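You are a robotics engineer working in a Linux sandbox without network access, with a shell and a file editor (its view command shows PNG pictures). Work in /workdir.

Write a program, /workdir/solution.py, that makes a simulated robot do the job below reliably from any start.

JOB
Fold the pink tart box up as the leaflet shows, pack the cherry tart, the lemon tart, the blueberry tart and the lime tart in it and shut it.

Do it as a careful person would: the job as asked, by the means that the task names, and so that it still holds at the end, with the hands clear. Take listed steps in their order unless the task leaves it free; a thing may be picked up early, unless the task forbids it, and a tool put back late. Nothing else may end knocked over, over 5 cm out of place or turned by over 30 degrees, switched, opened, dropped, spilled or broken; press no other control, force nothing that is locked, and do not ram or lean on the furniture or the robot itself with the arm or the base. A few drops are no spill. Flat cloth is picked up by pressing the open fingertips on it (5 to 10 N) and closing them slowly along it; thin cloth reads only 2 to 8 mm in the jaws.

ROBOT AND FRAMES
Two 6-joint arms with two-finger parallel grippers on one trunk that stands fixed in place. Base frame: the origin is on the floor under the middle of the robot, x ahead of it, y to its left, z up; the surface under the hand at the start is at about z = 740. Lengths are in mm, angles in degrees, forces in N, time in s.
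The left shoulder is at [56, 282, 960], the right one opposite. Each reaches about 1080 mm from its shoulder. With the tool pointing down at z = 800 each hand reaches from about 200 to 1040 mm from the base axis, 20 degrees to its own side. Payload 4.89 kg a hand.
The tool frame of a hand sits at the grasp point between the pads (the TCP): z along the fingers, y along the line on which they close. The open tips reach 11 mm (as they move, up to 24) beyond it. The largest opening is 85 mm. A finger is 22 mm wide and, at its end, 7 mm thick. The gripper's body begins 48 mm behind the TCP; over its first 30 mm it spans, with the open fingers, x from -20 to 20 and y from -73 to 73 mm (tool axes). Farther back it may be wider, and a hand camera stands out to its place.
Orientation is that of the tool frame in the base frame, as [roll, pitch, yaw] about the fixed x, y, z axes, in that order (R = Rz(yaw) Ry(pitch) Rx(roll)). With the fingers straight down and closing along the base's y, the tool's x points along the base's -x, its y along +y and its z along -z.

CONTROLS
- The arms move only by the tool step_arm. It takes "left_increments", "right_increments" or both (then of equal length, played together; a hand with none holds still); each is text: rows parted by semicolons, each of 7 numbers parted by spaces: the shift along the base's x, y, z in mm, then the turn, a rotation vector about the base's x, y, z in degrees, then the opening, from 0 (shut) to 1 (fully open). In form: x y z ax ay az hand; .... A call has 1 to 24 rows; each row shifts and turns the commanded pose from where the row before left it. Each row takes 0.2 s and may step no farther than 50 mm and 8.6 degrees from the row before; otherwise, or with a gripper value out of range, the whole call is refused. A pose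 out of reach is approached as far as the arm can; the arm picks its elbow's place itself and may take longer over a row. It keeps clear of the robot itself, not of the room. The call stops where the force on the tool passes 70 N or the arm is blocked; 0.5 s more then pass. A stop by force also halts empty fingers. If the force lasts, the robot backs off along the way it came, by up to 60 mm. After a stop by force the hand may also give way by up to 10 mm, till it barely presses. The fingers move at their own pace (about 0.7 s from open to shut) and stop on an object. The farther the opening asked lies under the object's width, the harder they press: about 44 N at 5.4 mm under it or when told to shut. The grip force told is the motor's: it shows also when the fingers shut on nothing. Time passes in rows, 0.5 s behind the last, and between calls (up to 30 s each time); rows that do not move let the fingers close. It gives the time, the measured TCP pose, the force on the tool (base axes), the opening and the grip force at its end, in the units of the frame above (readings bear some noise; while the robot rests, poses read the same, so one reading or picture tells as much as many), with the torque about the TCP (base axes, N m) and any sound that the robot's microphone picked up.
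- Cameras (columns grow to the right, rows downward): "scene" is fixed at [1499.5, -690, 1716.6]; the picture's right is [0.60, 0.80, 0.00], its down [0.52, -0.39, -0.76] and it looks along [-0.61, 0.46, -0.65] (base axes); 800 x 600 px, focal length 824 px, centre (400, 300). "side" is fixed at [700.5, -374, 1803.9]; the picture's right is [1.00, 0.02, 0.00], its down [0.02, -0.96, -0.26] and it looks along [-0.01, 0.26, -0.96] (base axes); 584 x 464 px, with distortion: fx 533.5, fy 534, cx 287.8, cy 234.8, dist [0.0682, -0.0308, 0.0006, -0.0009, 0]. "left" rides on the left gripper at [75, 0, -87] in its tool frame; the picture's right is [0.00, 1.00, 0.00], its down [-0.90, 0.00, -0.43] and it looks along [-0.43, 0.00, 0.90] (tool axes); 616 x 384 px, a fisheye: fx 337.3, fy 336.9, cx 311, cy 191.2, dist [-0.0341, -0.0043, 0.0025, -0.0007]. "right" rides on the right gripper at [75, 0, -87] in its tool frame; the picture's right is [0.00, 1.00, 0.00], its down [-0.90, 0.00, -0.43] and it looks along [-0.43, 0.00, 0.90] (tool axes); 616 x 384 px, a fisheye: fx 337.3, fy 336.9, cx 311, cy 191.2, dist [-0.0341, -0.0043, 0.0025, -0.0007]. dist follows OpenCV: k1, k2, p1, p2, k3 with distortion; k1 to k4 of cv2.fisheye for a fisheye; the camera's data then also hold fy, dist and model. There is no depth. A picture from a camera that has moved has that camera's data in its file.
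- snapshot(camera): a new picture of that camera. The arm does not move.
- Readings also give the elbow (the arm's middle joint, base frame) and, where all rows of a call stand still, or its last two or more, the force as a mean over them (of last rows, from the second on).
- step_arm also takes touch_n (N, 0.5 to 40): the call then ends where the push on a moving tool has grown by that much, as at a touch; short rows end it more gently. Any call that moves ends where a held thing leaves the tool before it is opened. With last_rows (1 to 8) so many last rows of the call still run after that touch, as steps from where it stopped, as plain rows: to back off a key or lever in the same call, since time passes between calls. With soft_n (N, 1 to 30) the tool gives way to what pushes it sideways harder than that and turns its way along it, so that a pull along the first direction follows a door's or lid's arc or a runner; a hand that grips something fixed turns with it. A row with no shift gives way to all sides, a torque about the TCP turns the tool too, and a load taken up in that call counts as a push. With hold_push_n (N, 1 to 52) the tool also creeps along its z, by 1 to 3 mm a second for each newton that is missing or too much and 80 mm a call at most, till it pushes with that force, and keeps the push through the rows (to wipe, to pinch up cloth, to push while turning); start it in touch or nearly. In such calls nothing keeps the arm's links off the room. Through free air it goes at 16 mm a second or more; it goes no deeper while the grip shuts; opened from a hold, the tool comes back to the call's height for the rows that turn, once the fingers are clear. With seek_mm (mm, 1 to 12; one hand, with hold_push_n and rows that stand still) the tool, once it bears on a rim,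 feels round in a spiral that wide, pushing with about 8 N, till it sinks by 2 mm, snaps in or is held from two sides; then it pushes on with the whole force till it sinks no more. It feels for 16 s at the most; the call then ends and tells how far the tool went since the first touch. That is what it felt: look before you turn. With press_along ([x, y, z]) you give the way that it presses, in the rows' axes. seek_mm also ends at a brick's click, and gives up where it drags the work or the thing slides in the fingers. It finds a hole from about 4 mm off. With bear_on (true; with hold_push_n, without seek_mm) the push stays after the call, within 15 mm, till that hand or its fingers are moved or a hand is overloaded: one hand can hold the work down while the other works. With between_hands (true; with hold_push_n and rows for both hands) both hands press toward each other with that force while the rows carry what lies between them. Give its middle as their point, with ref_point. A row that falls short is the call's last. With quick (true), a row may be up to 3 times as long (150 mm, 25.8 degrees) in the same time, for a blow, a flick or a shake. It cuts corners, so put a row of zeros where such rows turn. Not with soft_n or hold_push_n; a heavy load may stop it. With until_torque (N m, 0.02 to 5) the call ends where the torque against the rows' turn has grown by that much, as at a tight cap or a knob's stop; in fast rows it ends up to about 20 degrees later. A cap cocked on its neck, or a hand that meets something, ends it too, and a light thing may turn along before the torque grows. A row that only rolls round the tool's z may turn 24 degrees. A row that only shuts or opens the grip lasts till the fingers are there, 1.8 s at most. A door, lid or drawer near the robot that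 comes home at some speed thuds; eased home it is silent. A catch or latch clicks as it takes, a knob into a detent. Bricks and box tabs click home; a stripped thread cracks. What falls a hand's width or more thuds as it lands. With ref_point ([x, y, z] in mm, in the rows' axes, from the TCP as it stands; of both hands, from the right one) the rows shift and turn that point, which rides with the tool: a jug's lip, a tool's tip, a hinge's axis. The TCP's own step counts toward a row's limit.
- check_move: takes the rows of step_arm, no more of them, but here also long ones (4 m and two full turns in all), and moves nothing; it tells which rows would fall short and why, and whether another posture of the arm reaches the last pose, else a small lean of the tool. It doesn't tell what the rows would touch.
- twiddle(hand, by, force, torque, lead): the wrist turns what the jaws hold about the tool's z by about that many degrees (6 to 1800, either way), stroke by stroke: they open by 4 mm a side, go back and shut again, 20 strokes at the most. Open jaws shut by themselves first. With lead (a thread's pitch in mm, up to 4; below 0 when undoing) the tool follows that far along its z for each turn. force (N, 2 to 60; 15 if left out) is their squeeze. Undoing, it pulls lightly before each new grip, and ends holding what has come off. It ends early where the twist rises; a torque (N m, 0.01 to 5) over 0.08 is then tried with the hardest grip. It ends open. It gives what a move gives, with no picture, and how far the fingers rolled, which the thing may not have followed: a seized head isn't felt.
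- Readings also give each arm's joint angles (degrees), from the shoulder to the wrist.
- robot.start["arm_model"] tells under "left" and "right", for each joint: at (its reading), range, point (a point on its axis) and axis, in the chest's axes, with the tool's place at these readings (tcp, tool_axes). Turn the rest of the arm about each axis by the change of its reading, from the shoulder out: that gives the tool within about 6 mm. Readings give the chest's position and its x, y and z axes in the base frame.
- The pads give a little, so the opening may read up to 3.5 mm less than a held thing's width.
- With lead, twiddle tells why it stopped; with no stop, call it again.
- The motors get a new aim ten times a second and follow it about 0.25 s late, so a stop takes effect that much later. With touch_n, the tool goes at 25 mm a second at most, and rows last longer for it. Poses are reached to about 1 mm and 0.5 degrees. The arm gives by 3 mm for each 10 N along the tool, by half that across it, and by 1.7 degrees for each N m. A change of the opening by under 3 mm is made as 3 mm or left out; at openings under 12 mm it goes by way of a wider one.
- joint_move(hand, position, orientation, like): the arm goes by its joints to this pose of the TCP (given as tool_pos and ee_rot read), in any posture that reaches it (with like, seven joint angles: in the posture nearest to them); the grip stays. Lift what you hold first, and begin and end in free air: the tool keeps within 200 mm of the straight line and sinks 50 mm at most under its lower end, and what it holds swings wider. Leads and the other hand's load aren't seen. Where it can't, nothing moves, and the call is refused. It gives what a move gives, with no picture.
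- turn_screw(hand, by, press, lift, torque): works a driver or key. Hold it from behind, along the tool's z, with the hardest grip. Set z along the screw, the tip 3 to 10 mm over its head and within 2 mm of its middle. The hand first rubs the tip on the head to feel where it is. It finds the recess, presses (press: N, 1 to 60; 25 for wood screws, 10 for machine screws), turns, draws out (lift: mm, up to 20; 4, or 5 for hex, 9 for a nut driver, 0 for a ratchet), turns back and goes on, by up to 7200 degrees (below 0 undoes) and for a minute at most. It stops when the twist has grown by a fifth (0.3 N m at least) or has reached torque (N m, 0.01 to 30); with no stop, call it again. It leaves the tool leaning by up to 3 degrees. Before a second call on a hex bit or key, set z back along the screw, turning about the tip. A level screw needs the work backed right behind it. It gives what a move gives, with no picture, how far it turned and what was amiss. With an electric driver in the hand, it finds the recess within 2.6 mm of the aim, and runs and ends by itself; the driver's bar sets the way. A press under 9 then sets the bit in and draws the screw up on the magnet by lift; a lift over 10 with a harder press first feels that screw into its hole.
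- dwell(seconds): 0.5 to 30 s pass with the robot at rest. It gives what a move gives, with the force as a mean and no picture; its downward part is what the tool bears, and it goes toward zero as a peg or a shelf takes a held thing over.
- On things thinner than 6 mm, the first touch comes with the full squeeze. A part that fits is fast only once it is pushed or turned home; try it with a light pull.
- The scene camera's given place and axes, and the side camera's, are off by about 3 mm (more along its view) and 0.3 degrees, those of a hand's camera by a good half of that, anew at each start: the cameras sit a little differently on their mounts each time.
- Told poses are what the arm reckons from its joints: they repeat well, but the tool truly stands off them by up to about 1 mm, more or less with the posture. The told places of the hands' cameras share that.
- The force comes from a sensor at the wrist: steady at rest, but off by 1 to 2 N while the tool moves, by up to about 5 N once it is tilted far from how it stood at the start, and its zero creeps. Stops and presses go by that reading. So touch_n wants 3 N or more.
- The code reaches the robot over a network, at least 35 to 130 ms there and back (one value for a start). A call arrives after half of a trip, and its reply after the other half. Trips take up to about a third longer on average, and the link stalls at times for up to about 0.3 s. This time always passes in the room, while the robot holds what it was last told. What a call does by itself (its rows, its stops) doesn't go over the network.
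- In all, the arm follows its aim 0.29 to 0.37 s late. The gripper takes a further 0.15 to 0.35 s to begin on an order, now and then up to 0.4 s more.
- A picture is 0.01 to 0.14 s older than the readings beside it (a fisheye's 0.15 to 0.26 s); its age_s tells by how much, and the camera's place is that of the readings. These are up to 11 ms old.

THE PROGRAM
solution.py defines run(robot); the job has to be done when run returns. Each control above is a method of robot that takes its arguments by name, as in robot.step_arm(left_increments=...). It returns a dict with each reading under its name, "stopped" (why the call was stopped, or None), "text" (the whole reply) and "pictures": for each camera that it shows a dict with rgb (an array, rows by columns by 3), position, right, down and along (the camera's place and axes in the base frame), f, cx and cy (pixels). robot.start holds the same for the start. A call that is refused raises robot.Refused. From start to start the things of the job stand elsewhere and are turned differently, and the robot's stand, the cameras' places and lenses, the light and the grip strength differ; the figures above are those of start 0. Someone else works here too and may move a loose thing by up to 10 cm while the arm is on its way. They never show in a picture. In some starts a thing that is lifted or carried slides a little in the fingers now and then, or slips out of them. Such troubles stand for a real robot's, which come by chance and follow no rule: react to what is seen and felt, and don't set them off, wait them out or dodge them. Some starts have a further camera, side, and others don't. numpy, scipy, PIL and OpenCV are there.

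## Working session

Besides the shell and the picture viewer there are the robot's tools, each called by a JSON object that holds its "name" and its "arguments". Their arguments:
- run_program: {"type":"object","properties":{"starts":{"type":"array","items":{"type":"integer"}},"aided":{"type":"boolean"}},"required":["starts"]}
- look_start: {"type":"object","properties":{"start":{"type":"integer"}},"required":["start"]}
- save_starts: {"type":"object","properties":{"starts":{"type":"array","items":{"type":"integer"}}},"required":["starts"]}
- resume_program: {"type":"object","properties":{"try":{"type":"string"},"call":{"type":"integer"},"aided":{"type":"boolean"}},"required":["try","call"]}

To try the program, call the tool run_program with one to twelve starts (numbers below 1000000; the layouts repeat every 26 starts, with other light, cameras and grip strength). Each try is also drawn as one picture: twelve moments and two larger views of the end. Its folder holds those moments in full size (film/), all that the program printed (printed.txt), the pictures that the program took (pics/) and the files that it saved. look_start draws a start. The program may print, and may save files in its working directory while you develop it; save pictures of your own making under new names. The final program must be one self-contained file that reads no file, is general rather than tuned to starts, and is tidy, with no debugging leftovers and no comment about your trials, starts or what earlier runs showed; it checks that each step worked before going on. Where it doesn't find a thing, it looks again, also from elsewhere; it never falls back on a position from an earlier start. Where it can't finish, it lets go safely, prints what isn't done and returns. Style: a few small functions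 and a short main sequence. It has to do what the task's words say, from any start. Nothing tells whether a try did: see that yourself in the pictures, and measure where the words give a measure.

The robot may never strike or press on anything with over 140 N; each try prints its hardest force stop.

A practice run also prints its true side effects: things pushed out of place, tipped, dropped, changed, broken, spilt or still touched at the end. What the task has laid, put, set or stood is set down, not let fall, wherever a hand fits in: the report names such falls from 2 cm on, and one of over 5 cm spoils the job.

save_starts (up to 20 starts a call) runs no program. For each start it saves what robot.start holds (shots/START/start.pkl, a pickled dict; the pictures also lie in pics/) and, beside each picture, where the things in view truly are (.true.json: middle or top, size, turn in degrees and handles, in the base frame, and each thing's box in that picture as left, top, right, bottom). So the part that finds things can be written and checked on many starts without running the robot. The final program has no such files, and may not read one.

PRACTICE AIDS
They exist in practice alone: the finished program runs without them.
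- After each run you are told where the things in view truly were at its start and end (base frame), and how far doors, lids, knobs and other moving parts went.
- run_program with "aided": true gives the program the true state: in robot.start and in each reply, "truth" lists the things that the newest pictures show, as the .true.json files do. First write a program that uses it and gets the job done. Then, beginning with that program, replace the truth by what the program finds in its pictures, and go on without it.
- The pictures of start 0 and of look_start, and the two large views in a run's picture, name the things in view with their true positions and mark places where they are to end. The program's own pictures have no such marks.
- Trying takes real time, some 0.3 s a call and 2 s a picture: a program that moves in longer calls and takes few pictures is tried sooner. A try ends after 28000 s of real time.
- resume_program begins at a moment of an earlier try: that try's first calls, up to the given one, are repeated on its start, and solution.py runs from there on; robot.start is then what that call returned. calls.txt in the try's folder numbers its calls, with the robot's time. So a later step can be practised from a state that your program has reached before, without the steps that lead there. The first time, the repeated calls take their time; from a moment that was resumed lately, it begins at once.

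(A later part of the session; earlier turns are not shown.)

```bash
cd /workdir && ls && wc -l solution.py src/*.py
```

```text
B
F
L
R
V
__pycache__
cam.py
cs.py
devlib.py
dry.out
dry.py
ed.py
ends.py
ends_083.png
ends_085.png
ends_108.png
exp.py
exp_grip.py
exp_inj.py
exp_leaf.py
exp_nudge.py
exp_shut.py
final_v1.py
final_v2.py
final_v3.py
final_v4.py
final_v5.py
final_v6.py
g0.pkl
g1.pkl
harness.py
kin.py
layouts.pkl
leaf.npy
lp.py
meet.pkl
mv.py
pics
plot.py
runs
seq.py
shots
solution.py
sq.py
src
src_061
src_old
src_tmp
src_v3
src_v4
src_v5
src_v6
start0
steps.py
summ.py
t.py
t10.py
t11.py
t12.py
t13.py
t14.py
t15.py
t16.py
t17.py
t18.py
t19.py
t20.py
t21.py
t22.py
t23.py
t24.py
t25.py
t26.py
t27.py
t28.py
t29.py
t3.py
t30.py
t31.py
t32.py
t33.py
t34.py
t35.py
t36.py
t37.py
t38.py
t39.py
t4.py
t40.py
t41.py
t42.py
t43.py
t44.py
t45.py
t46.py
t5.py
t6.py
t7.py
t8.py
t9.py
tds.py
tds0.pkl
tds1.pkl
tds2.py
tl2.py
tl3.py
tl4.py
tl5.pkl
tl5.py
tlr.py
tp.py
truth.py
tt.py
tt2.py
tt3.py
tt4.py
tt5.py
tt6.py
tt7.py
tv.py
tv2.py
v.png
v1.png
x.py
all steps in src (STEPS list in i_main). dry.py = offline margins over 26 layouts. ./R <run|-> <step> [until] builds dev solution (resume from state.pkl; Q="'all'" quiet). ed.py sub/func edit helpers
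run 052 (start13): whole pipeline up to shut works; resume ./R 052 25
run 053: shut works too (full job on layout 13). todo: leaflet shift for 0,2,5,25; layout 20 no spot; retries front/shut; verify pack/shut
arm model calibrated vs check_move (meets at 0..8). aim drifts ~0.5mm per call without rows -> resync in look()
layouts.pkl 26..125 = random layouts; dry.py <lim> 'range(26,126)'
run 057: 35 OK. 31 (left draw_in knocks lime), 38 (shut), 41 (front reach), 66 (tabs no click) fail
061: hover has 2nd low look, check_shut, lock by position, elbow keep-out. 'someone' moves tart right before the grasp (start 31)
run 061: 26, 41 OK; 28 (blueberry mis-seen), 31 (right stuck under left elbow), 48 (no room to grip) fail
062: tarts matched by place (update_tarts), shoulder keep-out room_to_rise
063: pry presses on table + 3 bites: fixed slips
run 064: 28,48,30,46,49 OK; 31 fail (leaflet moved by someone?)
067: sideways nudge turns the box on slippery tables -> press on back ears (stand_up)
Q="'all fold_front'" = quiet except those steps
070: foot push force grows with tip height (z12:18N, z21:44N) -> push at z9, repeat till no progress
run 072: 57,51,27,92,64,29 all finished; 'no tart in jaws' often on 27
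076: tart contact bounces if squeezed deep (47.5) or if the opening changes during carry -> 49.5, wait till steady: 40/40. sq.py
077: 58,33,36,37,42,43,44,45,73,50,61 finished; 34 survey: tarts not found; 43,50 70N stop on holder; 58,42,50 tart lost once
lemon washed out by glare -> unlike() with strengths; tt3.py/tt4.py test finder on stored runs
holder 70N stops: momentary, not reproducible, cause unknown; retry recovers
exp_inj.py: append to dev build to inject one failure per folding step
080 (injected faults): all steps recover except mid lock_front (sprung open fw53 or half locked) -> never let go there; shut retry must skip ready_box
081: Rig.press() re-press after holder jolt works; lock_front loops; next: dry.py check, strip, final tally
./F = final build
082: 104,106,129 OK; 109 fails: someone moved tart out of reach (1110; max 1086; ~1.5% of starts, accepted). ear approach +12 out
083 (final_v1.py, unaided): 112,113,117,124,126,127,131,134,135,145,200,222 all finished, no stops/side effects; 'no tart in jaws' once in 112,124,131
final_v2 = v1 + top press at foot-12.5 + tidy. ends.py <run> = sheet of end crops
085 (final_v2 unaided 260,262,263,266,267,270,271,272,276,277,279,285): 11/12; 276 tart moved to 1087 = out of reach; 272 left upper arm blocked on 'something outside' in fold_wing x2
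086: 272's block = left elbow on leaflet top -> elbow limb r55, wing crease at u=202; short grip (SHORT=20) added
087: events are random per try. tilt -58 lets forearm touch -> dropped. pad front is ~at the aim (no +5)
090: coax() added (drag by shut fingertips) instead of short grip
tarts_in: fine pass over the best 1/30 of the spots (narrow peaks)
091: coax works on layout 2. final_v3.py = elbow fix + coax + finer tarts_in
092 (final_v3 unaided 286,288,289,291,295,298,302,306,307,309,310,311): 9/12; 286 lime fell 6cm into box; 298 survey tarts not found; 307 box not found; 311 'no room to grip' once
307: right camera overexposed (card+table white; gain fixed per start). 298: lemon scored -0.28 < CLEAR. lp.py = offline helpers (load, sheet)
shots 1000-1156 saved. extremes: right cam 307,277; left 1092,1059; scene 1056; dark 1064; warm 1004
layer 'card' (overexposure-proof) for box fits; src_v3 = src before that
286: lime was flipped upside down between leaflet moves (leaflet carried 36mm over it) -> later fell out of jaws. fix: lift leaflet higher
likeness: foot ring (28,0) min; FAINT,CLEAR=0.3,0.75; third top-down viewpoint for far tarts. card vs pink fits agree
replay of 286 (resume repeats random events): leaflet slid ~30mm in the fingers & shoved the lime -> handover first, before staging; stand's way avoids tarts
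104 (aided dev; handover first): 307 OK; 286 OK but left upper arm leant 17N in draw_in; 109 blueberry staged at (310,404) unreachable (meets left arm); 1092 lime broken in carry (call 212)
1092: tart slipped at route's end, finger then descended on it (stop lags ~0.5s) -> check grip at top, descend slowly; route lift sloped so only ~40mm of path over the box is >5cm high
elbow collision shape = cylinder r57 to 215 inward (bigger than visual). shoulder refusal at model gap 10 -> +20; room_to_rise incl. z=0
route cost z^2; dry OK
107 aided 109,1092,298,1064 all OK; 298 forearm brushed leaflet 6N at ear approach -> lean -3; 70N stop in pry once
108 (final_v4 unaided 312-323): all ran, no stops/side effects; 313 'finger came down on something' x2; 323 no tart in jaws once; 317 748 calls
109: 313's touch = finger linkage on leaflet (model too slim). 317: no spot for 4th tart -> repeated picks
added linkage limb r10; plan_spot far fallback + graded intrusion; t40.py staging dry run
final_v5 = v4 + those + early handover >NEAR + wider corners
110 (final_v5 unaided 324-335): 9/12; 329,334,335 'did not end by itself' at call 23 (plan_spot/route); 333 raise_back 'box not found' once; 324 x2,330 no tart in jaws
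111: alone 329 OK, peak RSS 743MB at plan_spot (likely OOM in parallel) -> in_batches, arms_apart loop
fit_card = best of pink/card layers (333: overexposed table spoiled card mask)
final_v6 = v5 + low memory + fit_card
  1358 solution.py
   150 src/a_geometry.py
   109 src/b_vision.py
   128 src/c_arms.py
   164 src/d_plan.py
   139 src/e_rig.py
   155 src/f_find.py
   163 src/g_tarts.py
   322 src/h_fold.py
    39 src/i_main.py
  2727 total
```

```bash
cd /workdir && cat src/g_tarts.py
```

```text
# ---------------------------------------------------------------- the tarts

def coax(rig, side, pose):
    """Draw a tart that lies just too far for a grip nearer, with shut fingertips resting lightly on its crust."""
    way = bearing(pose[:3] - shoulder(side))
    at = lambda out, z: aim(*pose[:2] + out * vec(cos(way), sin(way)), z, pose[5], pose[3:5])
    rig.move(side, [at(0, 42)] * 4 + [at(6, 36)] * 3, 10)
    idle = rig.force(side)
    for z in range(30, 22, -1):
        rig.move(side, [at(6, z)] * 3)
        if (rig.force(side) - idle)[2] > 2.5:
            break
    rig.move(side, [at(-24, z), at(-24, z), at(-24, 42)], 3)


def hover_over(rig, side, name, *spots):
    """Bring open jaws just over a tart, following it if it has been moved. Gives the grip for it."""
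    heights = [LOW]
    while len(heights) < 9:
        rig.park(-side)
        tart, height = rig.tarts[name], heights[-1]
        grip = plan_grip(rig, side, name, *spots)
        goal = gripping(side, tart, grip)
        rig.travel(side, above(side, goal, goal[2] + height), 190 if height >= LOW else 0)
        seen = tarts_round(rig, side, tart)
        P('hover', name, grip, height, {n: (rig.tarts[n] - ttart(n))[:2].round(1) for n in seen if n + ' tart' in TR}, rig.tarts[name] - tart)
        if name not in seen:
            if height > LOW:
                find_tarts(rig, look_round(rig), [name])
            heights.append(190 if height == LOW else LOW)
        elif norm(rig.tarts[name] - tart) > (15 if height >= LOW else 6):
            heights.append(LOW)
        elif OVER_TART not in heights[-2:]:
            heights.append(OVER_TART)
        elif distance(side, rig.tarts[name]) > FARTHEST:
            coax(rig, side, gripping(side, rig.tarts[name], (grip[0], -55)))
            heights.append(LOW)
        else:
            return grip
    raise Failed(f"the {name} tart was not found")


def holds_tart(rig, side):
    return rig.aims[side][6] == TART_GRIP and 0.4 < rig.read(side, "finger_force") < 4


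def squeeze(rig, side):
    """Close the jaws on a tart in gentle steps till it rests in them.
    As it gives, the robot may take it for lost and stop."""
    steady = 0
    for _ in range(14):
        try:
            rig.set_jaws(side, np.clip(rig.aims[side][6] - 4.25, TART_GRIP, 58))
            steady = steady + 1 if holds_tart(rig, side) else 0
        except Slipped:
            steady = 0
            rig.wait(2)
        if steady == 3:
            P('squeeze', _, rig.read(side, "gripper_width"), rig.read(side, "finger_force"))
            return
    raise Failed("there is no tart in the jaws")


def follow(rig, side, route):
    """Take a held tart along a route. Whenever the hold is in doubt, make sure of it before going on."""
    route, passed = np.array([*route, route[-1]]), 1
    route[:, 6] = TART_GRIP
    while passed < len(route):
        try:
            rig.move(side, route[passed:], 22)
            in_doubt = not holds_tart(rig, side)
        except Slipped:
            in_doubt = True
        except Failed:
            rig.move(side, route[norm(route[:, :3] - rig.tip(side)).argmin()::-1], 22)
            raise
        passed = len(route) - norm(route[::-1, :3] - rig.tip(side)).argmin()
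        P('carried', passed, len(route), rig.tip(side), rig.read(side, "gripper_width"), rig.read(side, "finger_force"))
        if in_doubt:
            squeeze(rig, side)


def carry(rig, side, name, grip, goal):
    """Pick a tart up and set it down with the hand at the goal."""
    start = gripping(side, rig.tarts[name], grip)
    route = plan_route(rig, side, name, start, goal)
    rig.move(side, [above(side, start, start[2] + OVER_TART)])
    if rig.move(side, [start], 6, touch_n=3) and rig.tip(side)[2] > start[2] + 4:
        raise Failed(f"a finger came down on something at the {name} tart")
    try:
        squeeze(rig, side)
        follow(rig, side, route)
        follow(rig, side, np.linspace(route[-1], route[-1] - aim(0, 0, 20), 8))
    finally:
        rig.tarts[name] = rig.tip(side) * vec(1, 1, 0)
        rig.set_jaws(side, goal[6])
        rig.rise(side)


def move_leaflet(rig, goal):
    """Take the leaflet by its top edge, lift it over the tarts and stand it at the goal."""
    at = lambda pose, up, opening, lift=0: placed(pose, on_board(up, opening, lift))
    locate_leaflet(rig)
    if apart(rig.leaflet, goal) > 25:
        rig.travel(LEFT, at(rig.leaflet, BOARD_LENGTH + 40, 70))
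        rig.move(LEFT, [at(rig.leaflet, BOARD_LENGTH - 35, opening)
                        for opening in (70, 70, 50, 35, 20, 10, *[0] * 6)], 20)
        rig.move(LEFT, [at(pose, BOARD_LENGTH - 35, 0, lift) for pose, lift in
                        [(rig.leaflet, 36)] * 3 + [(goal, 36)] * 2 + [(goal, CARD)] * 2], 15)
        rig.move(LEFT, [at(goal, BOARD_LENGTH + up, 70) for up in [-35] * 5 + [40]], 20)
        rig.leaflet = goal
        locate_leaflet(rig)
        if apart(rig.leaflet, goal) > 25:
            raise Failed("the leaflet is not where it should be")
    rig.leaflet = goal


def draw_in(rig, name, spot):
    grip = hover_over(rig, LEFT, name, spot)
    carry(rig, LEFT, name, grip, gripping(LEFT, spot, grip))


def hand_over(rig, name):
    """The left hand brings a far tart into the right's reach. The leaflet makes way for it, and is put back."""
    spot, stand = plan_handover(rig, name)
    gap = outside(rig.leaflet, to_world(rig.box, box_edges({})[:, 0]), *LEAFLET_BASE).min()
    home = to_world(rig.leaflet, [0, max(20 - gap, 0), rig.leaflet[2]])  # beside the blank, never on it
    if attempt(rig, move_leaflet, stand):
        attempt(rig, draw_in, name, spot)
    attempt(rig, move_leaflet, home)


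def bring_in_reach(rig, name):
    try:
        plan_grip(rig, RIGHT, name)
    except Failed:
        hand_over(rig, name)


def put_aside(rig, name, sweep):
    bring_in_reach(rig, name)
    grip = hover_over(rig, RIGHT, name)
    spot = plan_spot(rig, name, grip, sweep)
    try:
        carry(rig, RIGHT, name, grip, gripping(RIGHT, spot, grip))
    finally:
        if name not in tarts_round(rig, RIGHT, rig.tarts[name]):
            find_tarts(rig, look_round(rig), [name])


def stage_tarts(rig):
    """Move the tarts out of the way of the blank and the hands. Once the blank is in place, fetch the far ones."""
    stops = [rig.box] + rig.stops
    sweep = np.concatenate([[rig.box]] + [slide(*leg) for leg in zip(stops, stops[1:])])
    for name in [name for name, tart in rig.tarts.items() if distance(RIGHT, tart) > NEAR]:
        bring_in_reach(rig, name)
    for name in sorted(3 * list(rig.tarts), key=lambda n: distance(RIGHT, rig.tarts[n])):
        if off_the_way(sweep, rig.tarts[name]) < 0 or not rig.stops and distance(RIGHT, rig.tarts[name]) > NEAR:
            put_aside(rig, name, sweep)
    if any(off_the_way(sweep, tart) < -10 for tart in rig.tarts.values()):
        raise Failed("a tart is still in the way")
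```

```bash
cd /workdir; ls runs/112_start337 | head; ls runs/112_start337/pics | tail -8; wc -l runs/112_start337/calls.txt; sed -n 1,3p runs/112_start337/calls.txt | cut -c1-300; grep -n "while" src/*.py; cat runs/112_start337/printed.txt | head
```

```text
calls.txt
film
film.png
pics
printed.txt
solution.py
460_right.json
460_right.png
463_right.json
463_right.png
466_right.json
466_right.png
469_right.json
469_right.png
15856 runs/112_start337/calls.txt
1 3.9 s step_arm
2 7.0 s step_arm
3 8.1 s dwell
src/a_geometry.py:123:    while name:
src/b_vision.py:57:    while True:
src/b_vision.py:105:    while kinds.max() > FAINT:
src/e_rig.py:20:        """The box's frame, turned about while the lid points at the robot."""
src/g_tarts.py:21:    while len(heights) < 9:
src/g_tarts.py:70:    while passed < len(route):
src/h_fold.py:34:    """Hold the box down with one hand, while the other stands by."""
src/h_fold.py:114:    while rig.stops:
src/h_fold.py:294:    """Sweep the lid over with the right hand, while the left backs the box and then tucks the flap in."""
src/i_main.py:35:    while steps and attempt(rig, *steps[0]):
```

```bash
cd /workdir && cat src/e_rig.py src/i_main.py
```

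```text
# ---------------------------------------------------------------- the robot

class Rig:
    """The robot, and what it knows of the things on the table."""

    def __init__(self, robot):
        self.robot, self.reading = robot, robot.start
        self.aims = {side: parked(side) for side in HAND}
        self.holder, self.holding_force, self.presses = None, 0, 0  # the hand that bears on the box
        self.camera_shift = np.zeros(3)  # of the right hand's camera, in the tool's axes
        self.table = self.leaflet = self.box = self.work_pose = self.stops = None
        self.tarts, self.packed, self.folds, self.clicks = dict.fromkeys(FILLINGS), [], {}, 0
        for side in HAND:
            self.take_measured_aim(side)

    @property
    def frame(self):
        """The box's frame, turned about while the lid points at the robot."""
        return self.box + vec(0, 0, 180) * (abs(wrap(self.box[2] - self.table[2])) > 110)

    def other_tarts(self, name):
        return [tart for other, tart in self.tarts.items() if other != name] + self.packed

    def obstacles(self, name=None):
        """Points on the raised card and on all tarts but the named one."""
        card = to_world(self.box, box_edges(self.folds)[:, 0])
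        return np.concatenate([card[card[:, 2] > 10]] + [tart + TART_RINGS[4, ::2] for tart in self.other_tarts(name)])

    def read(self, side, what):
        return np.array(self.reading[f"{HAND[side]}_{what}"], float)

    def turn(self, side):
        return Rotation.from_euler("xyz", self.read(side, "ee_rot"), degrees=True)

    def tip(self, side):
        return self.read(side, "tool_pos") + self.turn(side).apply(FINGERTIP) - vec(0, 0, TABLE_Z)

    def force(self, side):
        """The force on a hand, in the box's axes."""
        return to_local(self.frame * vec(0, 0, 1), self.read(side, "contact_force"))

    def take_measured_aim(self, side):
        top = self.turn(side).apply([0, 0, -1])
        lean = np.degrees(top[:2] / np.sinc(np.arccos(min(top[2], 1)) / np.pi))
        pose = aim(*self.tip(side), 0, lean, self.aims[side][6])
        pose[5] = -(orientation(pose).inv() * self.turn(side)).as_rotvec(degrees=True)[2]
        self.aims[side] = unwound(side, [pose])[0]

    def move(self, side, aims, step=35, **options):
        """Take one hand through aims in the world's frame. Tells whether a touch ended the move."""
        path = [self.aims[side]]
        for goal in unwound(side, aims):
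            change = goal - path[-1]
            count = int(np.ceil(max(1, norm(change[:3]) / step, norm(change[3:6]) / 7)))
            path += [np.append(pose[:6], goal[6]) for pose in np.linspace(path[-1], goal, count + 1)[1:]]
        path = np.array(path)
        turns = orientation(path)
        rows = np.c_[np.diff(path[:, :3] - turns.apply(FINGERTIP), axis=0),
                     (turns[1:] * turns[:-1].inv()).as_rotvec(degrees=True), path[1:, 6] / 85]
        for first in range(0, len(rows), 24):
            hands = {side: rows[first:first + 24]}
            if not options and self.holder != -side:  # without rows the other hand would give up its push
                hands[-side] = 0 * hands[side] + aim(0, 0, 0, opening=self.aims[-side][6] / 85)
            self.reading = self.robot.step_arm(**options, **{
                f"{HAND[hand]}_increments": ";".join(" ".join(f"{value:.4f}" for value in row) for row in batch)
                for hand, batch in hands.items()})
            self.aims[side] = path[first + len(hands[side])]
            self.clicks += str(self.reading.get("heard")).count("click")
            why = self.reading["stopped"] or ""
            if why or "out of reach" in self.reading["text"]:
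                for hand in hands:
                    self.take_measured_aim(hand)
                jolt = re.search(rf"row (\d+) \({HAND[-side]} hand", why)
                if jolt and self.holder == -side and self.presses < 4:  # the holding hand has let off
                    P('!! jolt', why)
                    self.take_measured_aim(-side)
                    self.press()
                    return self.move(side, path[first + int(jolt[1]):], step, **options)
                if why and "touch_n" in options:
                    return True
                raise (Slipped if "left the tool" in why else Failed)(why or f"the {HAND[side]} arm is out of reach")
        return False

    def press(self):
        """The holding hand bears down where it stands, and keeps on doing so."""
        self.presses += 1
        self.move(self.holder, [self.aims[self.holder] - aim(*to_world(self.frame * vec(0, 0, 1), [creep, 0, 0]))
                                for creep in (0, 0, 0, 1, 2, 3, 3, 3, 3)],
                  hold_push_n=self.holding_force, bear_on=True, press_along=[0, 0, -1])

    def work(self, side, aims, step=35, **options):
        """The same, for aims in the box's frame."""
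        return self.move(side, placed(self.frame, aims), step, **options)

    def set_jaws(self, side, opening):
        self.move(side, [np.append(self.aims[side][:6], opening)] * 3)

    def rise(self, side, height=LOW):
        """Lift a hand. A press leaves its aim deeper than it was told, so the aim is then read anew."""
        pose = self.aims[side]
        if self.holder == side:
            self.holder = None
            self.move(side, [pose + aim(0, 0, z) for z in [6, 12, 20] + [height + 16 - pose[2]] * 4])
            self.take_measured_aim(side)
        elif pose[2] < height - 10:
            self.move(side, [above(side, pose, pose[2] + 20), above(side, pose, height)])

    def travel(self, side, goal, height=LOW):
        """Go up, across and down to an aim in the world's frame."""
        self.rise(side, height)
        ends = lambda z: unwound(side, [above(side, pose, z) for pose in (self.aims[side], goal)])
        height = max(height, self.aims[side][2], goal[2])
        if self.leaflet is not None and arm_room(side, np.linspace(*ends(height), 15), self.leaflet).min() < 10:
            height = max(height, HIGH)
        up, across = ends(height)
        self.move(side, [up, across, across, above(side, goal, min(height, goal[2] + 15)), goal], 40)

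    def approach(self, side, goal, height=LOW):
        """The same, for an aim in the box's frame."""
        self.travel(side, placed(self.frame, goal), height)

    def park(self, *sides):
        for side in sides:
            if norm(self.aims[side] - parked(side)) > 10:
                self.travel(side, parked(side))

    def wait(self, seconds=0.5):
        self.reading = self.robot.dwell(seconds=seconds)

    def look(self, *cameras):
        self.wait()
        for side in set(HAND) - {self.holder}:  # the aims drift a little from call to call
            self.take_measured_aim(side)
        pictures = {camera: dict(self.robot.snapshot(camera=camera)["pictures"][camera]) for camera in cameras}
        if "right" in pictures:
            pictures["right"]["position"] = self.turn(RIGHT).apply(self.camera_shift) + pictures["right"]["position"]
        return [View(picture) for picture in pictures.values()]


# ---------------------------------------------------------------- the job

PLACES = {"cherry": (-31, -33), "lemon": (35, -33), "blueberry": (35, 33), "lime": (-31, 33)}
STEPS = [(survey,), (stage_tarts,), (fold_side, RIGHT), (haul,), (true_up,), (stage_tarts,),
         (fold_side, RIGHT), (fold_side, LEFT), (fold_ears, LEFT), (fold_ears, RIGHT), (fold_front,),
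         (fold_wing, RIGHT), (fold_wing, LEFT), (fold_flap,), (raise_back,),
         *[(pack, name, *place) for name, place in PLACES.items()], (shut,)]


def let_go(rig, side):
    opening = rig.aims[side][6]
    if side != rig.holder and rig.read(side, "gripper_width") > 1 and opening < 60:
        rig.set_jaws(side, max(opening + 14, 40))
    rig.rise(side)


def attempt(rig, step, *arguments):
    """Do a step, beginning it anew when it fails. Tells whether it is done."""
    for _ in range(4):
        try:
            step(rig, *arguments)
            return True
        except (Failed, rig.robot.Refused) as why:
            print(f"{step.__name__}: {why}")
            for retreat, side in ((let_go, -(rig.holder or RIGHT)), (let_go, rig.holder or RIGHT), (Rig.park, LEFT)):
                with contextlib.suppress(Failed, rig.robot.Refused):
                    retreat(rig, side)
    return False


def run(robot):
    rig, steps = Rig(robot), list(STEPS)
    while steps and attempt(rig, *steps[0]):
        steps.pop(0)
    attempt(rig, Rig.park, LEFT, RIGHT)
    for step, *arguments in steps:
        print("Not done:", step.__name__.replace("_", " "), *(HAND.get(which, which) for which in arguments[:1]))
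```

```bash
cd /workdir && cat src/h_fold.py
```

```text
# ---------------------------------------------------------------- folding

FINGER = 11  # half a finger's width


def bear_on(rig, side, pose, force=45):
    rig.approach(side, pose)
    rig.holder, rig.holding_force, rig.presses = side, force, 0
    rig.press()


def spread(side, u, v=40):
    """Wide open fingertips just over the card."""
    return beside(side, u, v * side, -1, 10, opening=85)


def ready_box(rig):
    """Find the box. If it or the leaflet has been moved, bring it to where both hands get at it."""
    seen = fit_leaflet(rig, locate_box(rig))
    if seen is not None and apart(seen, rig.leaflet) > 40:
        locate_leaflet(rig)
        rig.work_pose = plan_work_pose(rig.table, rig.leaflet)
    if rig.stops:
        stage_tarts(rig)
    elif apart(rig.box, rig.work_pose) > 25:
        rig.stops = [rig.work_pose]
        attempt(rig, haul)
        rig.stops = []


def hold(rig, side, pose):
    """Hold the box down with one hand, while the other stands by."""
    ready_box(rig)
    pose = plan_hold(rig, side, pose)
    standby = above(-side, placed(rig.frame, beside(-side, pose[0], -140 * side, 0)), LOW + 40)
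    for hand in (RIGHT, LEFT):
        if hand == side:
            bear_on(rig, hand, pose)
        else:
            rig.travel(hand, standby)
    check_unmoved(rig, -side)
    rig.move(-side, [standby - aim(0, 0, 40)])


def feel_edge(rig, side, at, length):
    """Set shut fingers on the table by a panel's free edge, and correct the box's place if that edge is felt.
    at(r, z) is the aim with the fingers' side r from the crease. Gives the height at which they catch the edge."""
    out, seen = (at(1, 0) - at(0, 0))[:3], rig.box
    rig.approach(side, at(length + 10, 7), 0)
    idle = rig.force(side)
    overhang = -to_local(rig.table, placed(rig.frame, at(length - FINGER, 0))[:3])[:2].min()
    floor = rig.tip(side)[2] + 0.2 if rig.work(side, [at(length + 10, -8)], 1.5, touch_n=3) else -2 * (overhang > 8)
    rig.take_measured_aim(side)
    if floor > 2.3:
        raise Failed("the fingers came down on the card")
    for _ in range(3):
        rig.work(side, [at(length + gap, floor + 0.3) for gap in (10, 3)] + [at(length - 4, floor)] * 3, 4)
        gap = (to_local(rig.frame, rig.tip(side)) - at(length - 0.5, 0)[:3]) @ out
        rig.box = to_world(rig.frame, gap * out + vec(0, 0, rig.box[2]))
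        P('edge', round(gap, 1), 'floor', round(floor, 1), 'over', round(overhang))
        if (rig.force(side) - idle) @ out > 3:
            return floor
    rig.box = seen
    return floor


def pry(rig, side, at, length, floor, bite, angle):
    """Slide along the table against a panel's edge, and draw that up by friction."""
    radius, angles = length - bite, [*np.linspace(0, angle, 2 + angle // 5), angle, angle]
    rig.work(side, [at(r, floor - 1) for r in (length + 5, length + 4, length, radius, radius)]
             + [at(radius * cos(a), floor + radius * sin(a)) for a in angles], 8)


def crease(rig, side, name, angle, yaw):
    """Bend a flat panel to an angle. It springs back to about half of that."""
    _, hinge, out, corners = PANELS[name]
    length = ((corners - vec(*hinge)) @ out).max()
    at = lambda r, z: aim(*hinge + vec(*out) * (r + FINGER), z, yaw)
    floor = feel_edge(rig, side, at, length)
    z = max(floor, -0.5) + CARD / 2
    for bite in (7.5, 9, 10.5):
        pry(rig, side, at, length, floor, bite, 42)
        held = rig.force(side)
        rig.work(side, [at(length + gap, z + up) for gap, up in ((9, 26), (9, 7), (9, 0), (5, 0), (2, 0))], 8)
        idle = rig.force(side)
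        if (held - idle)[:2] @ out > 5:
            break
        P('!! pry slipped', name, bite)
    rig.work(side, [at((length - 1) * cos(a) + 1.5 * sin(a), z + (length - 1) * (sin(a) - sin(14)))
                    for a in np.linspace(14, 90, 12)])
    if (rig.force(side) - idle)[:2] @ out < 1:
        raise Failed(f"the fingers slid off the {name}")
    r = 0.77 * length
    over = [at(r * cos(a) + 1.5 * sin(a), z + r * sin(a) - 1.5 * cos(a)) for a in np.arange(angle, 90, -11)]
    rig.work(side, over[::-1] + over[:1] * 2)
    rig.work(side, [pose + aim(0, 0, 1.5) for pose in over[::2]] + [at(30, r), at(38, 60), at(38, LOW)], 12)


def fold_side(rig, side):
    name = f"{HAND[side if rig.frame[2] == rig.box[2] else -side]} side"
    if name not in rig.folds:
        hold(rig, -side, spread(-side, 0))
        crease(rig, side, f"{HAND[side]} side", 152, -90 * side)
        confirm(rig, {name: 74})


def haul(rig):
    """Take the blank by its raised side and slide it to where it is folded."""
    wall = LEFT if "left side" in rig.folds else RIGHT
    locate_box(rig)
    stage_tarts(rig)
    while rig.stops:
        paths = placed(slide(rig.box, rig.stops[0]), [[aim(0, wall * SIDE_V, 22, yaw)] for yaw in (0, 180)])
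        path = best(paths, [arm_room(RIGHT, paths, rig.leaflet).min(1)], 100, 0, "to slide the blank")
        rig.travel(RIGHT, path[0] + aim(*to_world(rig.box * vec(0, 0, 1), [0, 6 * wall, 0]), opening=45))
        rig.set_jaws(RIGHT, 0)
        rig.wait()
        if rig.read(RIGHT, "gripper_width") < 1:
            raise Failed("the side wall is not in the jaws")
        rig.move(RIGHT, path, 12)
        rig.set_jaws(RIGHT, 45)
        rig.box = rig.stops[0]
        locate_box(rig)
        if apart(rig.box, rig.stops[0]) > 15:
            raise Failed("the blank has slid astray")
        rig.stops.pop(0)


def bend_ear(rig, side, end, first, last, wall):
    """Sweep the front (end -1) or back ear of a side wall inward, from one angle to another."""
    up, inward, lengthwise = vec(0, side * cos(wall), sin(wall)), vec(0, -side * sin(wall), cos(wall)), vec(end, 0, 0)

    def at(angle, height=26):
        along, behind = cos(angle) * lengthwise + sin(angle) * inward, sin(angle) * lengthwise - cos(angle) * inward
        finger = CARD / 2 + FINGER * abs(cos(angle)) + 7 * abs(sin(angle))
        return beside(side, *vec(end * EAR_U, side * SIDE_V, CARD / 2) + height * up + 38 * along + finger * behind, 5)

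    rig.approach(side, at(first) + side * aim(0, 12, 0, lean=(0, -3)))
    rig.work(side, [at(a) for a in np.linspace(first, last, 18)])
    rig.work(side, [at(a) for a in np.linspace(last, 60, 6)] + [at(60, LOW)])


def stand_up(rig, side):
    """Lever a side wall upright by pressing on its back ear. Its front ear then springs against the front wall."""
    at = lambda v, z: aim(95, v * side, z, -158, (8, 7 - 7 * side))
    rig.approach(LEFT, at(62, 68))
    rig.work(LEFT, [at(61, 59), at(53, 54)] + [at(45, 47.5)] * 4, 3)
    rig.work(LEFT, [at(52, 66)], 4)
    rig.rise(LEFT)


def fold_ears(rig, side):
    hold(rig, -side, spread(-side, 0))
    for end in (1, -1):
        bend_ear(rig, side, end, -35, 158, 85)
    rig.approach(side, beside(side, 0, 125 * side, 40))  # the ears have drawn the wall outward
    rig.work(side, [beside(side, 0, v * side, 40) for v in (92, 92, 92, 92, 110)], 8)
    confirm(rig, {f"{HAND[side]} {end} ear": 76 for end in ("front", "back")}, -side)


def raise_front(rig):
    """Pry the inner wall's edge up, get under it and push the front wall upright."""
    length = 55.5
    at = lambda r, z: aim(FRONT_U - WALL - r - FINGER, 0, z)
    rig.approach(RIGHT, aim(-150, -50, 30))
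    floor = feel_edge(rig, RIGHT, at, length)
    for bite, angle in ((5, 10), (3.5, 78)):
        pry(rig, RIGHT, at, length, floor, bite, angle)
        rig.work(RIGHT, [at(length * cos(a) + 6, floor + length * sin(a)) for a in np.linspace(angle, 0, 4)[:-1]]
                 + [at(length + 7, floor + z) for z in (3, 0.3)], 8)
    idle = rig.force(RIGHT)
    way = lambda angle: vec(-cos(angle), 0, sin(angle))
    under = lambda point, lean: beside(RIGHT, *point + 5.5 * way(-lean), 0, -lean)
    hinge = vec(FRONT_U, 0, CARD / 2)
    card = lambda wall, bend, r: hinge + WALL * way(wall) + r * way(wall + bend) + 2 * way(wall + bend - 90)
    rig.work(RIGHT, [at(length + 10, 8), under(vec(-200, 0, 20), 0), under(vec(-178, 0, 10), 30)], 12)
    rig.work(RIGHT, [under(card(0, bend, 55) - 27 * way(60), 30) for bend in (40, 50, 60)], 6)
    rig.work(RIGHT, [under(card(wall, 60, 28), 30 - wall / 3) for wall in np.linspace(10, 91, 9)], 8)
    rig.work(RIGHT, [beside(RIGHT, -72, 0, 61, 0, -8)] * 3, 4)
    if (rig.force(RIGHT) - idle)[2] < 2.5:
        raise Failed("the front wall is not under the fingers")


def roll_front(rig):
    """Roll the inner wall over the ears and down to the floor."""
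    roll = [(-69, 57, 0), (-66, 52, 0), (-64, 47, 0), (-63, 42, 0), (-62, 36, 3), (-62, 31, 6), (-63, 27, 9),
            (-63, 22, 12), (-61, 15, 15), (-59, 8, 18)]
    for part in (roll[:4], roll[4:]):
        rig.work(RIGHT, [beside(RIGHT, u, 0, z, lean / 2, lean) for u, z, lean in part for _ in range(2)], 4)
        if rig.force(RIGHT)[2] > 28:
            raise Failed("an ear props the inner wall up")


def push_foot(rig):
    """Push the inner wall's foot toward the slots till it goes no farther. Gives the fingers' place."""
    at, foot = lambda u: beside(RIGHT, u, 0, 9, 9, 18), -58
    for limit in (33, 35, 38, 41):
        rig.work(RIGHT, [at(foot + 1)] * 3, 4)
        for u in foot - np.arange(10, 40, 3):
            rig.work(RIGHT, [at(u)] * 2, 4)
            if rig.force(RIGHT)[0] > limit:
                break
        last, foot = foot, to_local(rig.box, rig.tip(RIGHT))[0]
        if last - 3 < foot < -62 or foot < -95:
            break
    return foot


def lock_front(rig):
    """Bring the inner wall's tabs to their slots and press them home, till both have clicked."""
    rig.clicks = 0
    for _ in range(3):
        foot = push_foot(rig)
        rig.work(RIGHT, [beside(RIGHT, foot + 16, 0, 18, 6, 12), beside(RIGHT, foot + 13, 0, 75, 10),
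                         beside(RIGHT, foot - 12.5, 0, 70)], 15)
        rig.work(RIGHT, [beside(RIGHT, foot - 12.5, 0, 40)] * 3, 3)
        rig.rise(RIGHT)
        if rig.clicks >= 2:
            return
        rig.approach(RIGHT, beside(RIGHT, -52, 0, 20, 9, 12))
    raise Failed("the tabs did not click")


def fold_front(rig):
    backing = beside(LEFT, 66, -3, 12, 19, 13)
    hold(rig, LEFT, backing)
    raise_front(rig)
    for side in (LEFT, RIGHT):
        stand_up(rig, side)
    bear_on(rig, LEFT, backing, 50)
    roll_front(rig)
    lock_front(rig)
    rig.folds.update({f"{hand} {part}": 90 for hand in HAND.values() for part in ("side", "front ear")})
    rig.folds.update({"front": 90, "inner wall": 180})


def fold_wing(rig, side):
    """Crease a wing, and the back ear once more, hard enough that both stay square."""
    hold(rig, -side, spread(-side, 202))
    crease(rig, side, f"{HAND[side]} wing", 188, -90 * side)
    bend_ear(rig, side, 1, 50, 176, 89)
    rig.folds[f"{HAND[side]} back ear"] = 90
    confirm(rig, {f"{HAND[side]} wing": 92})


def fold_flap(rig):
    """Crease the flap only lightly: its spring holds the lid shut."""
    hold(rig, LEFT, spread(LEFT, 190, 25))
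    crease(rig, RIGHT, "flap", 97, 180)
    rig.approach(RIGHT, beside(RIGHT, 250, -140, LOW))
    confirm(rig, {"flap": 50})


def on_lid(back, lid, along, off, v=0):
    """The point that lies along the lid from its crease and off its inner face, for these two angles."""
    slope = back + lid
    return vec(BACK_U + WALL * cos(back) + along * cos(slope) - off * sin(slope), v,
               CARD / 2 + WALL * sin(back) + along * sin(slope) + off * cos(slope))


def raise_back(rig):
    """Crease the back wall by lifting the lid by a wing."""
    at = lambda angle, off=16, opening=0: aim(*on_lid(angle, 0, 85, off, -76), 0, (25 - angle, 0), opening)
    hold(rig, LEFT, beside(LEFT, -20, 25, 12, 10))
    rig.approach(RIGHT, at(0, opening=30))
    rig.work(RIGHT, [at(0)] * 6 + [at(a) for a in range(5, 91, 5)])
    rig.work(RIGHT, [at(a) for a in range(90, 49, -8)] + [at(50, opening=30)] * 5 + [at(50, 80, 30)])
    confirm(rig, {"back": 28})


def lies_at(rig, u, v):
    """Whether a tart is seen at about this place in the box."""
    view, near = locate_box(rig)[0], vec(1.1 * u, 1.1 * v, CARD) + grid(*[range(-12, 13, 2)] * 2, [0])
    P('packed', likeness(view, to_world(rig.box, near)).max())
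    return likeness(view, to_world(rig.box, near)).max() > FAINT


def pack(rig, name, u, v):
    if not lies_at(rig, u, v):
        ready_box(rig)
        grip = hover_over(rig, RIGHT, name)
        place = to_world(rig.box, [u, v, CARD])
        goals = tart_aims(place, rig.box[2] + bearing(vec(u, v)) + vec(0, 180), grip[1]) - aim(0, 0, 0, opening=10)
        carry(rig, RIGHT, name, grip, goals[abs(wrap(goals[:, 5] - swing(RIGHT, goals))).argmin()])
        if not lies_at(rig, u, v):
            raise Failed(f"the {name} tart is not in its place")
    del rig.tarts[name]
    rig.packed.append(to_world(rig.box, [u, v, 0]))


def shut(rig):
    """Sweep the lid over with the right hand, while the left backs the box and then tucks the flap in."""
    behind = lambda angle, gap=0: aim(*on_lid(angle, 0, LID, 0) + vec(FINGER + 1.5 + gap, 0, -26))
    before = lambda u, z, lean: aim(u - FINGER * cos(lean), 0, z, 0, (-lean, max(lean - 20, 0)))
    standby = aim(-110, 110, LOW)

    def on_top(angle, along, up=0):
        k = np.clip((angle - 35) / 30, 0, 1)
        return aim(*on_lid(90, angle, along, -CARD / 2) + vec(8 - 5 * k, 0, up - 2 * k), 90 * k, (0, -10 * k))

    if "lid" not in rig.folds:
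        ready_box(rig)
    rig.approach(RIGHT, behind(12, 35), 190)
    rig.work(RIGHT, [behind(12, 10)])
    rig.approach(LEFT, standby)
    if "lid" not in rig.folds:
        check_unmoved(rig, LEFT)
    rig.folds.update(back=90, lid=90, flap=90)
    rig.work(LEFT, [before(-100, 80, 30), before(-100, 35, 30), before(-95, 35, 30), before(-91, 35, 30)], 20)
    rig.work(RIGHT, [behind(a) for a in range(14, 90, 5)])
    rig.work(RIGHT, [on_top(a, np.interp(a, (30, 45, 65), (136, 100, 45))) for a in range(4, 70, 5)])
    rig.work(LEFT, [before(-125, 40, 30), before(-125, 60, 8)])
    rig.work(LEFT, [before(-73, 60, 8)] * 3, 4)
    rig.work(RIGHT, [on_top(76, 45)] * 3, 2)
    rig.work(LEFT, [before(-73, 57, 25)] * 2, 2)
    rig.work(RIGHT, [on_top(88, 45)] * 3, 2)
    rig.work(LEFT, [before(-110, 64, 25), standby], 20)
    rig.work(RIGHT, [on_top(88, 45, 25), on_top(88, 140, 20)])
    rig.work(RIGHT, [on_top(90, 140, -10)], 3, touch_n=5)
    check_shut(rig)
```

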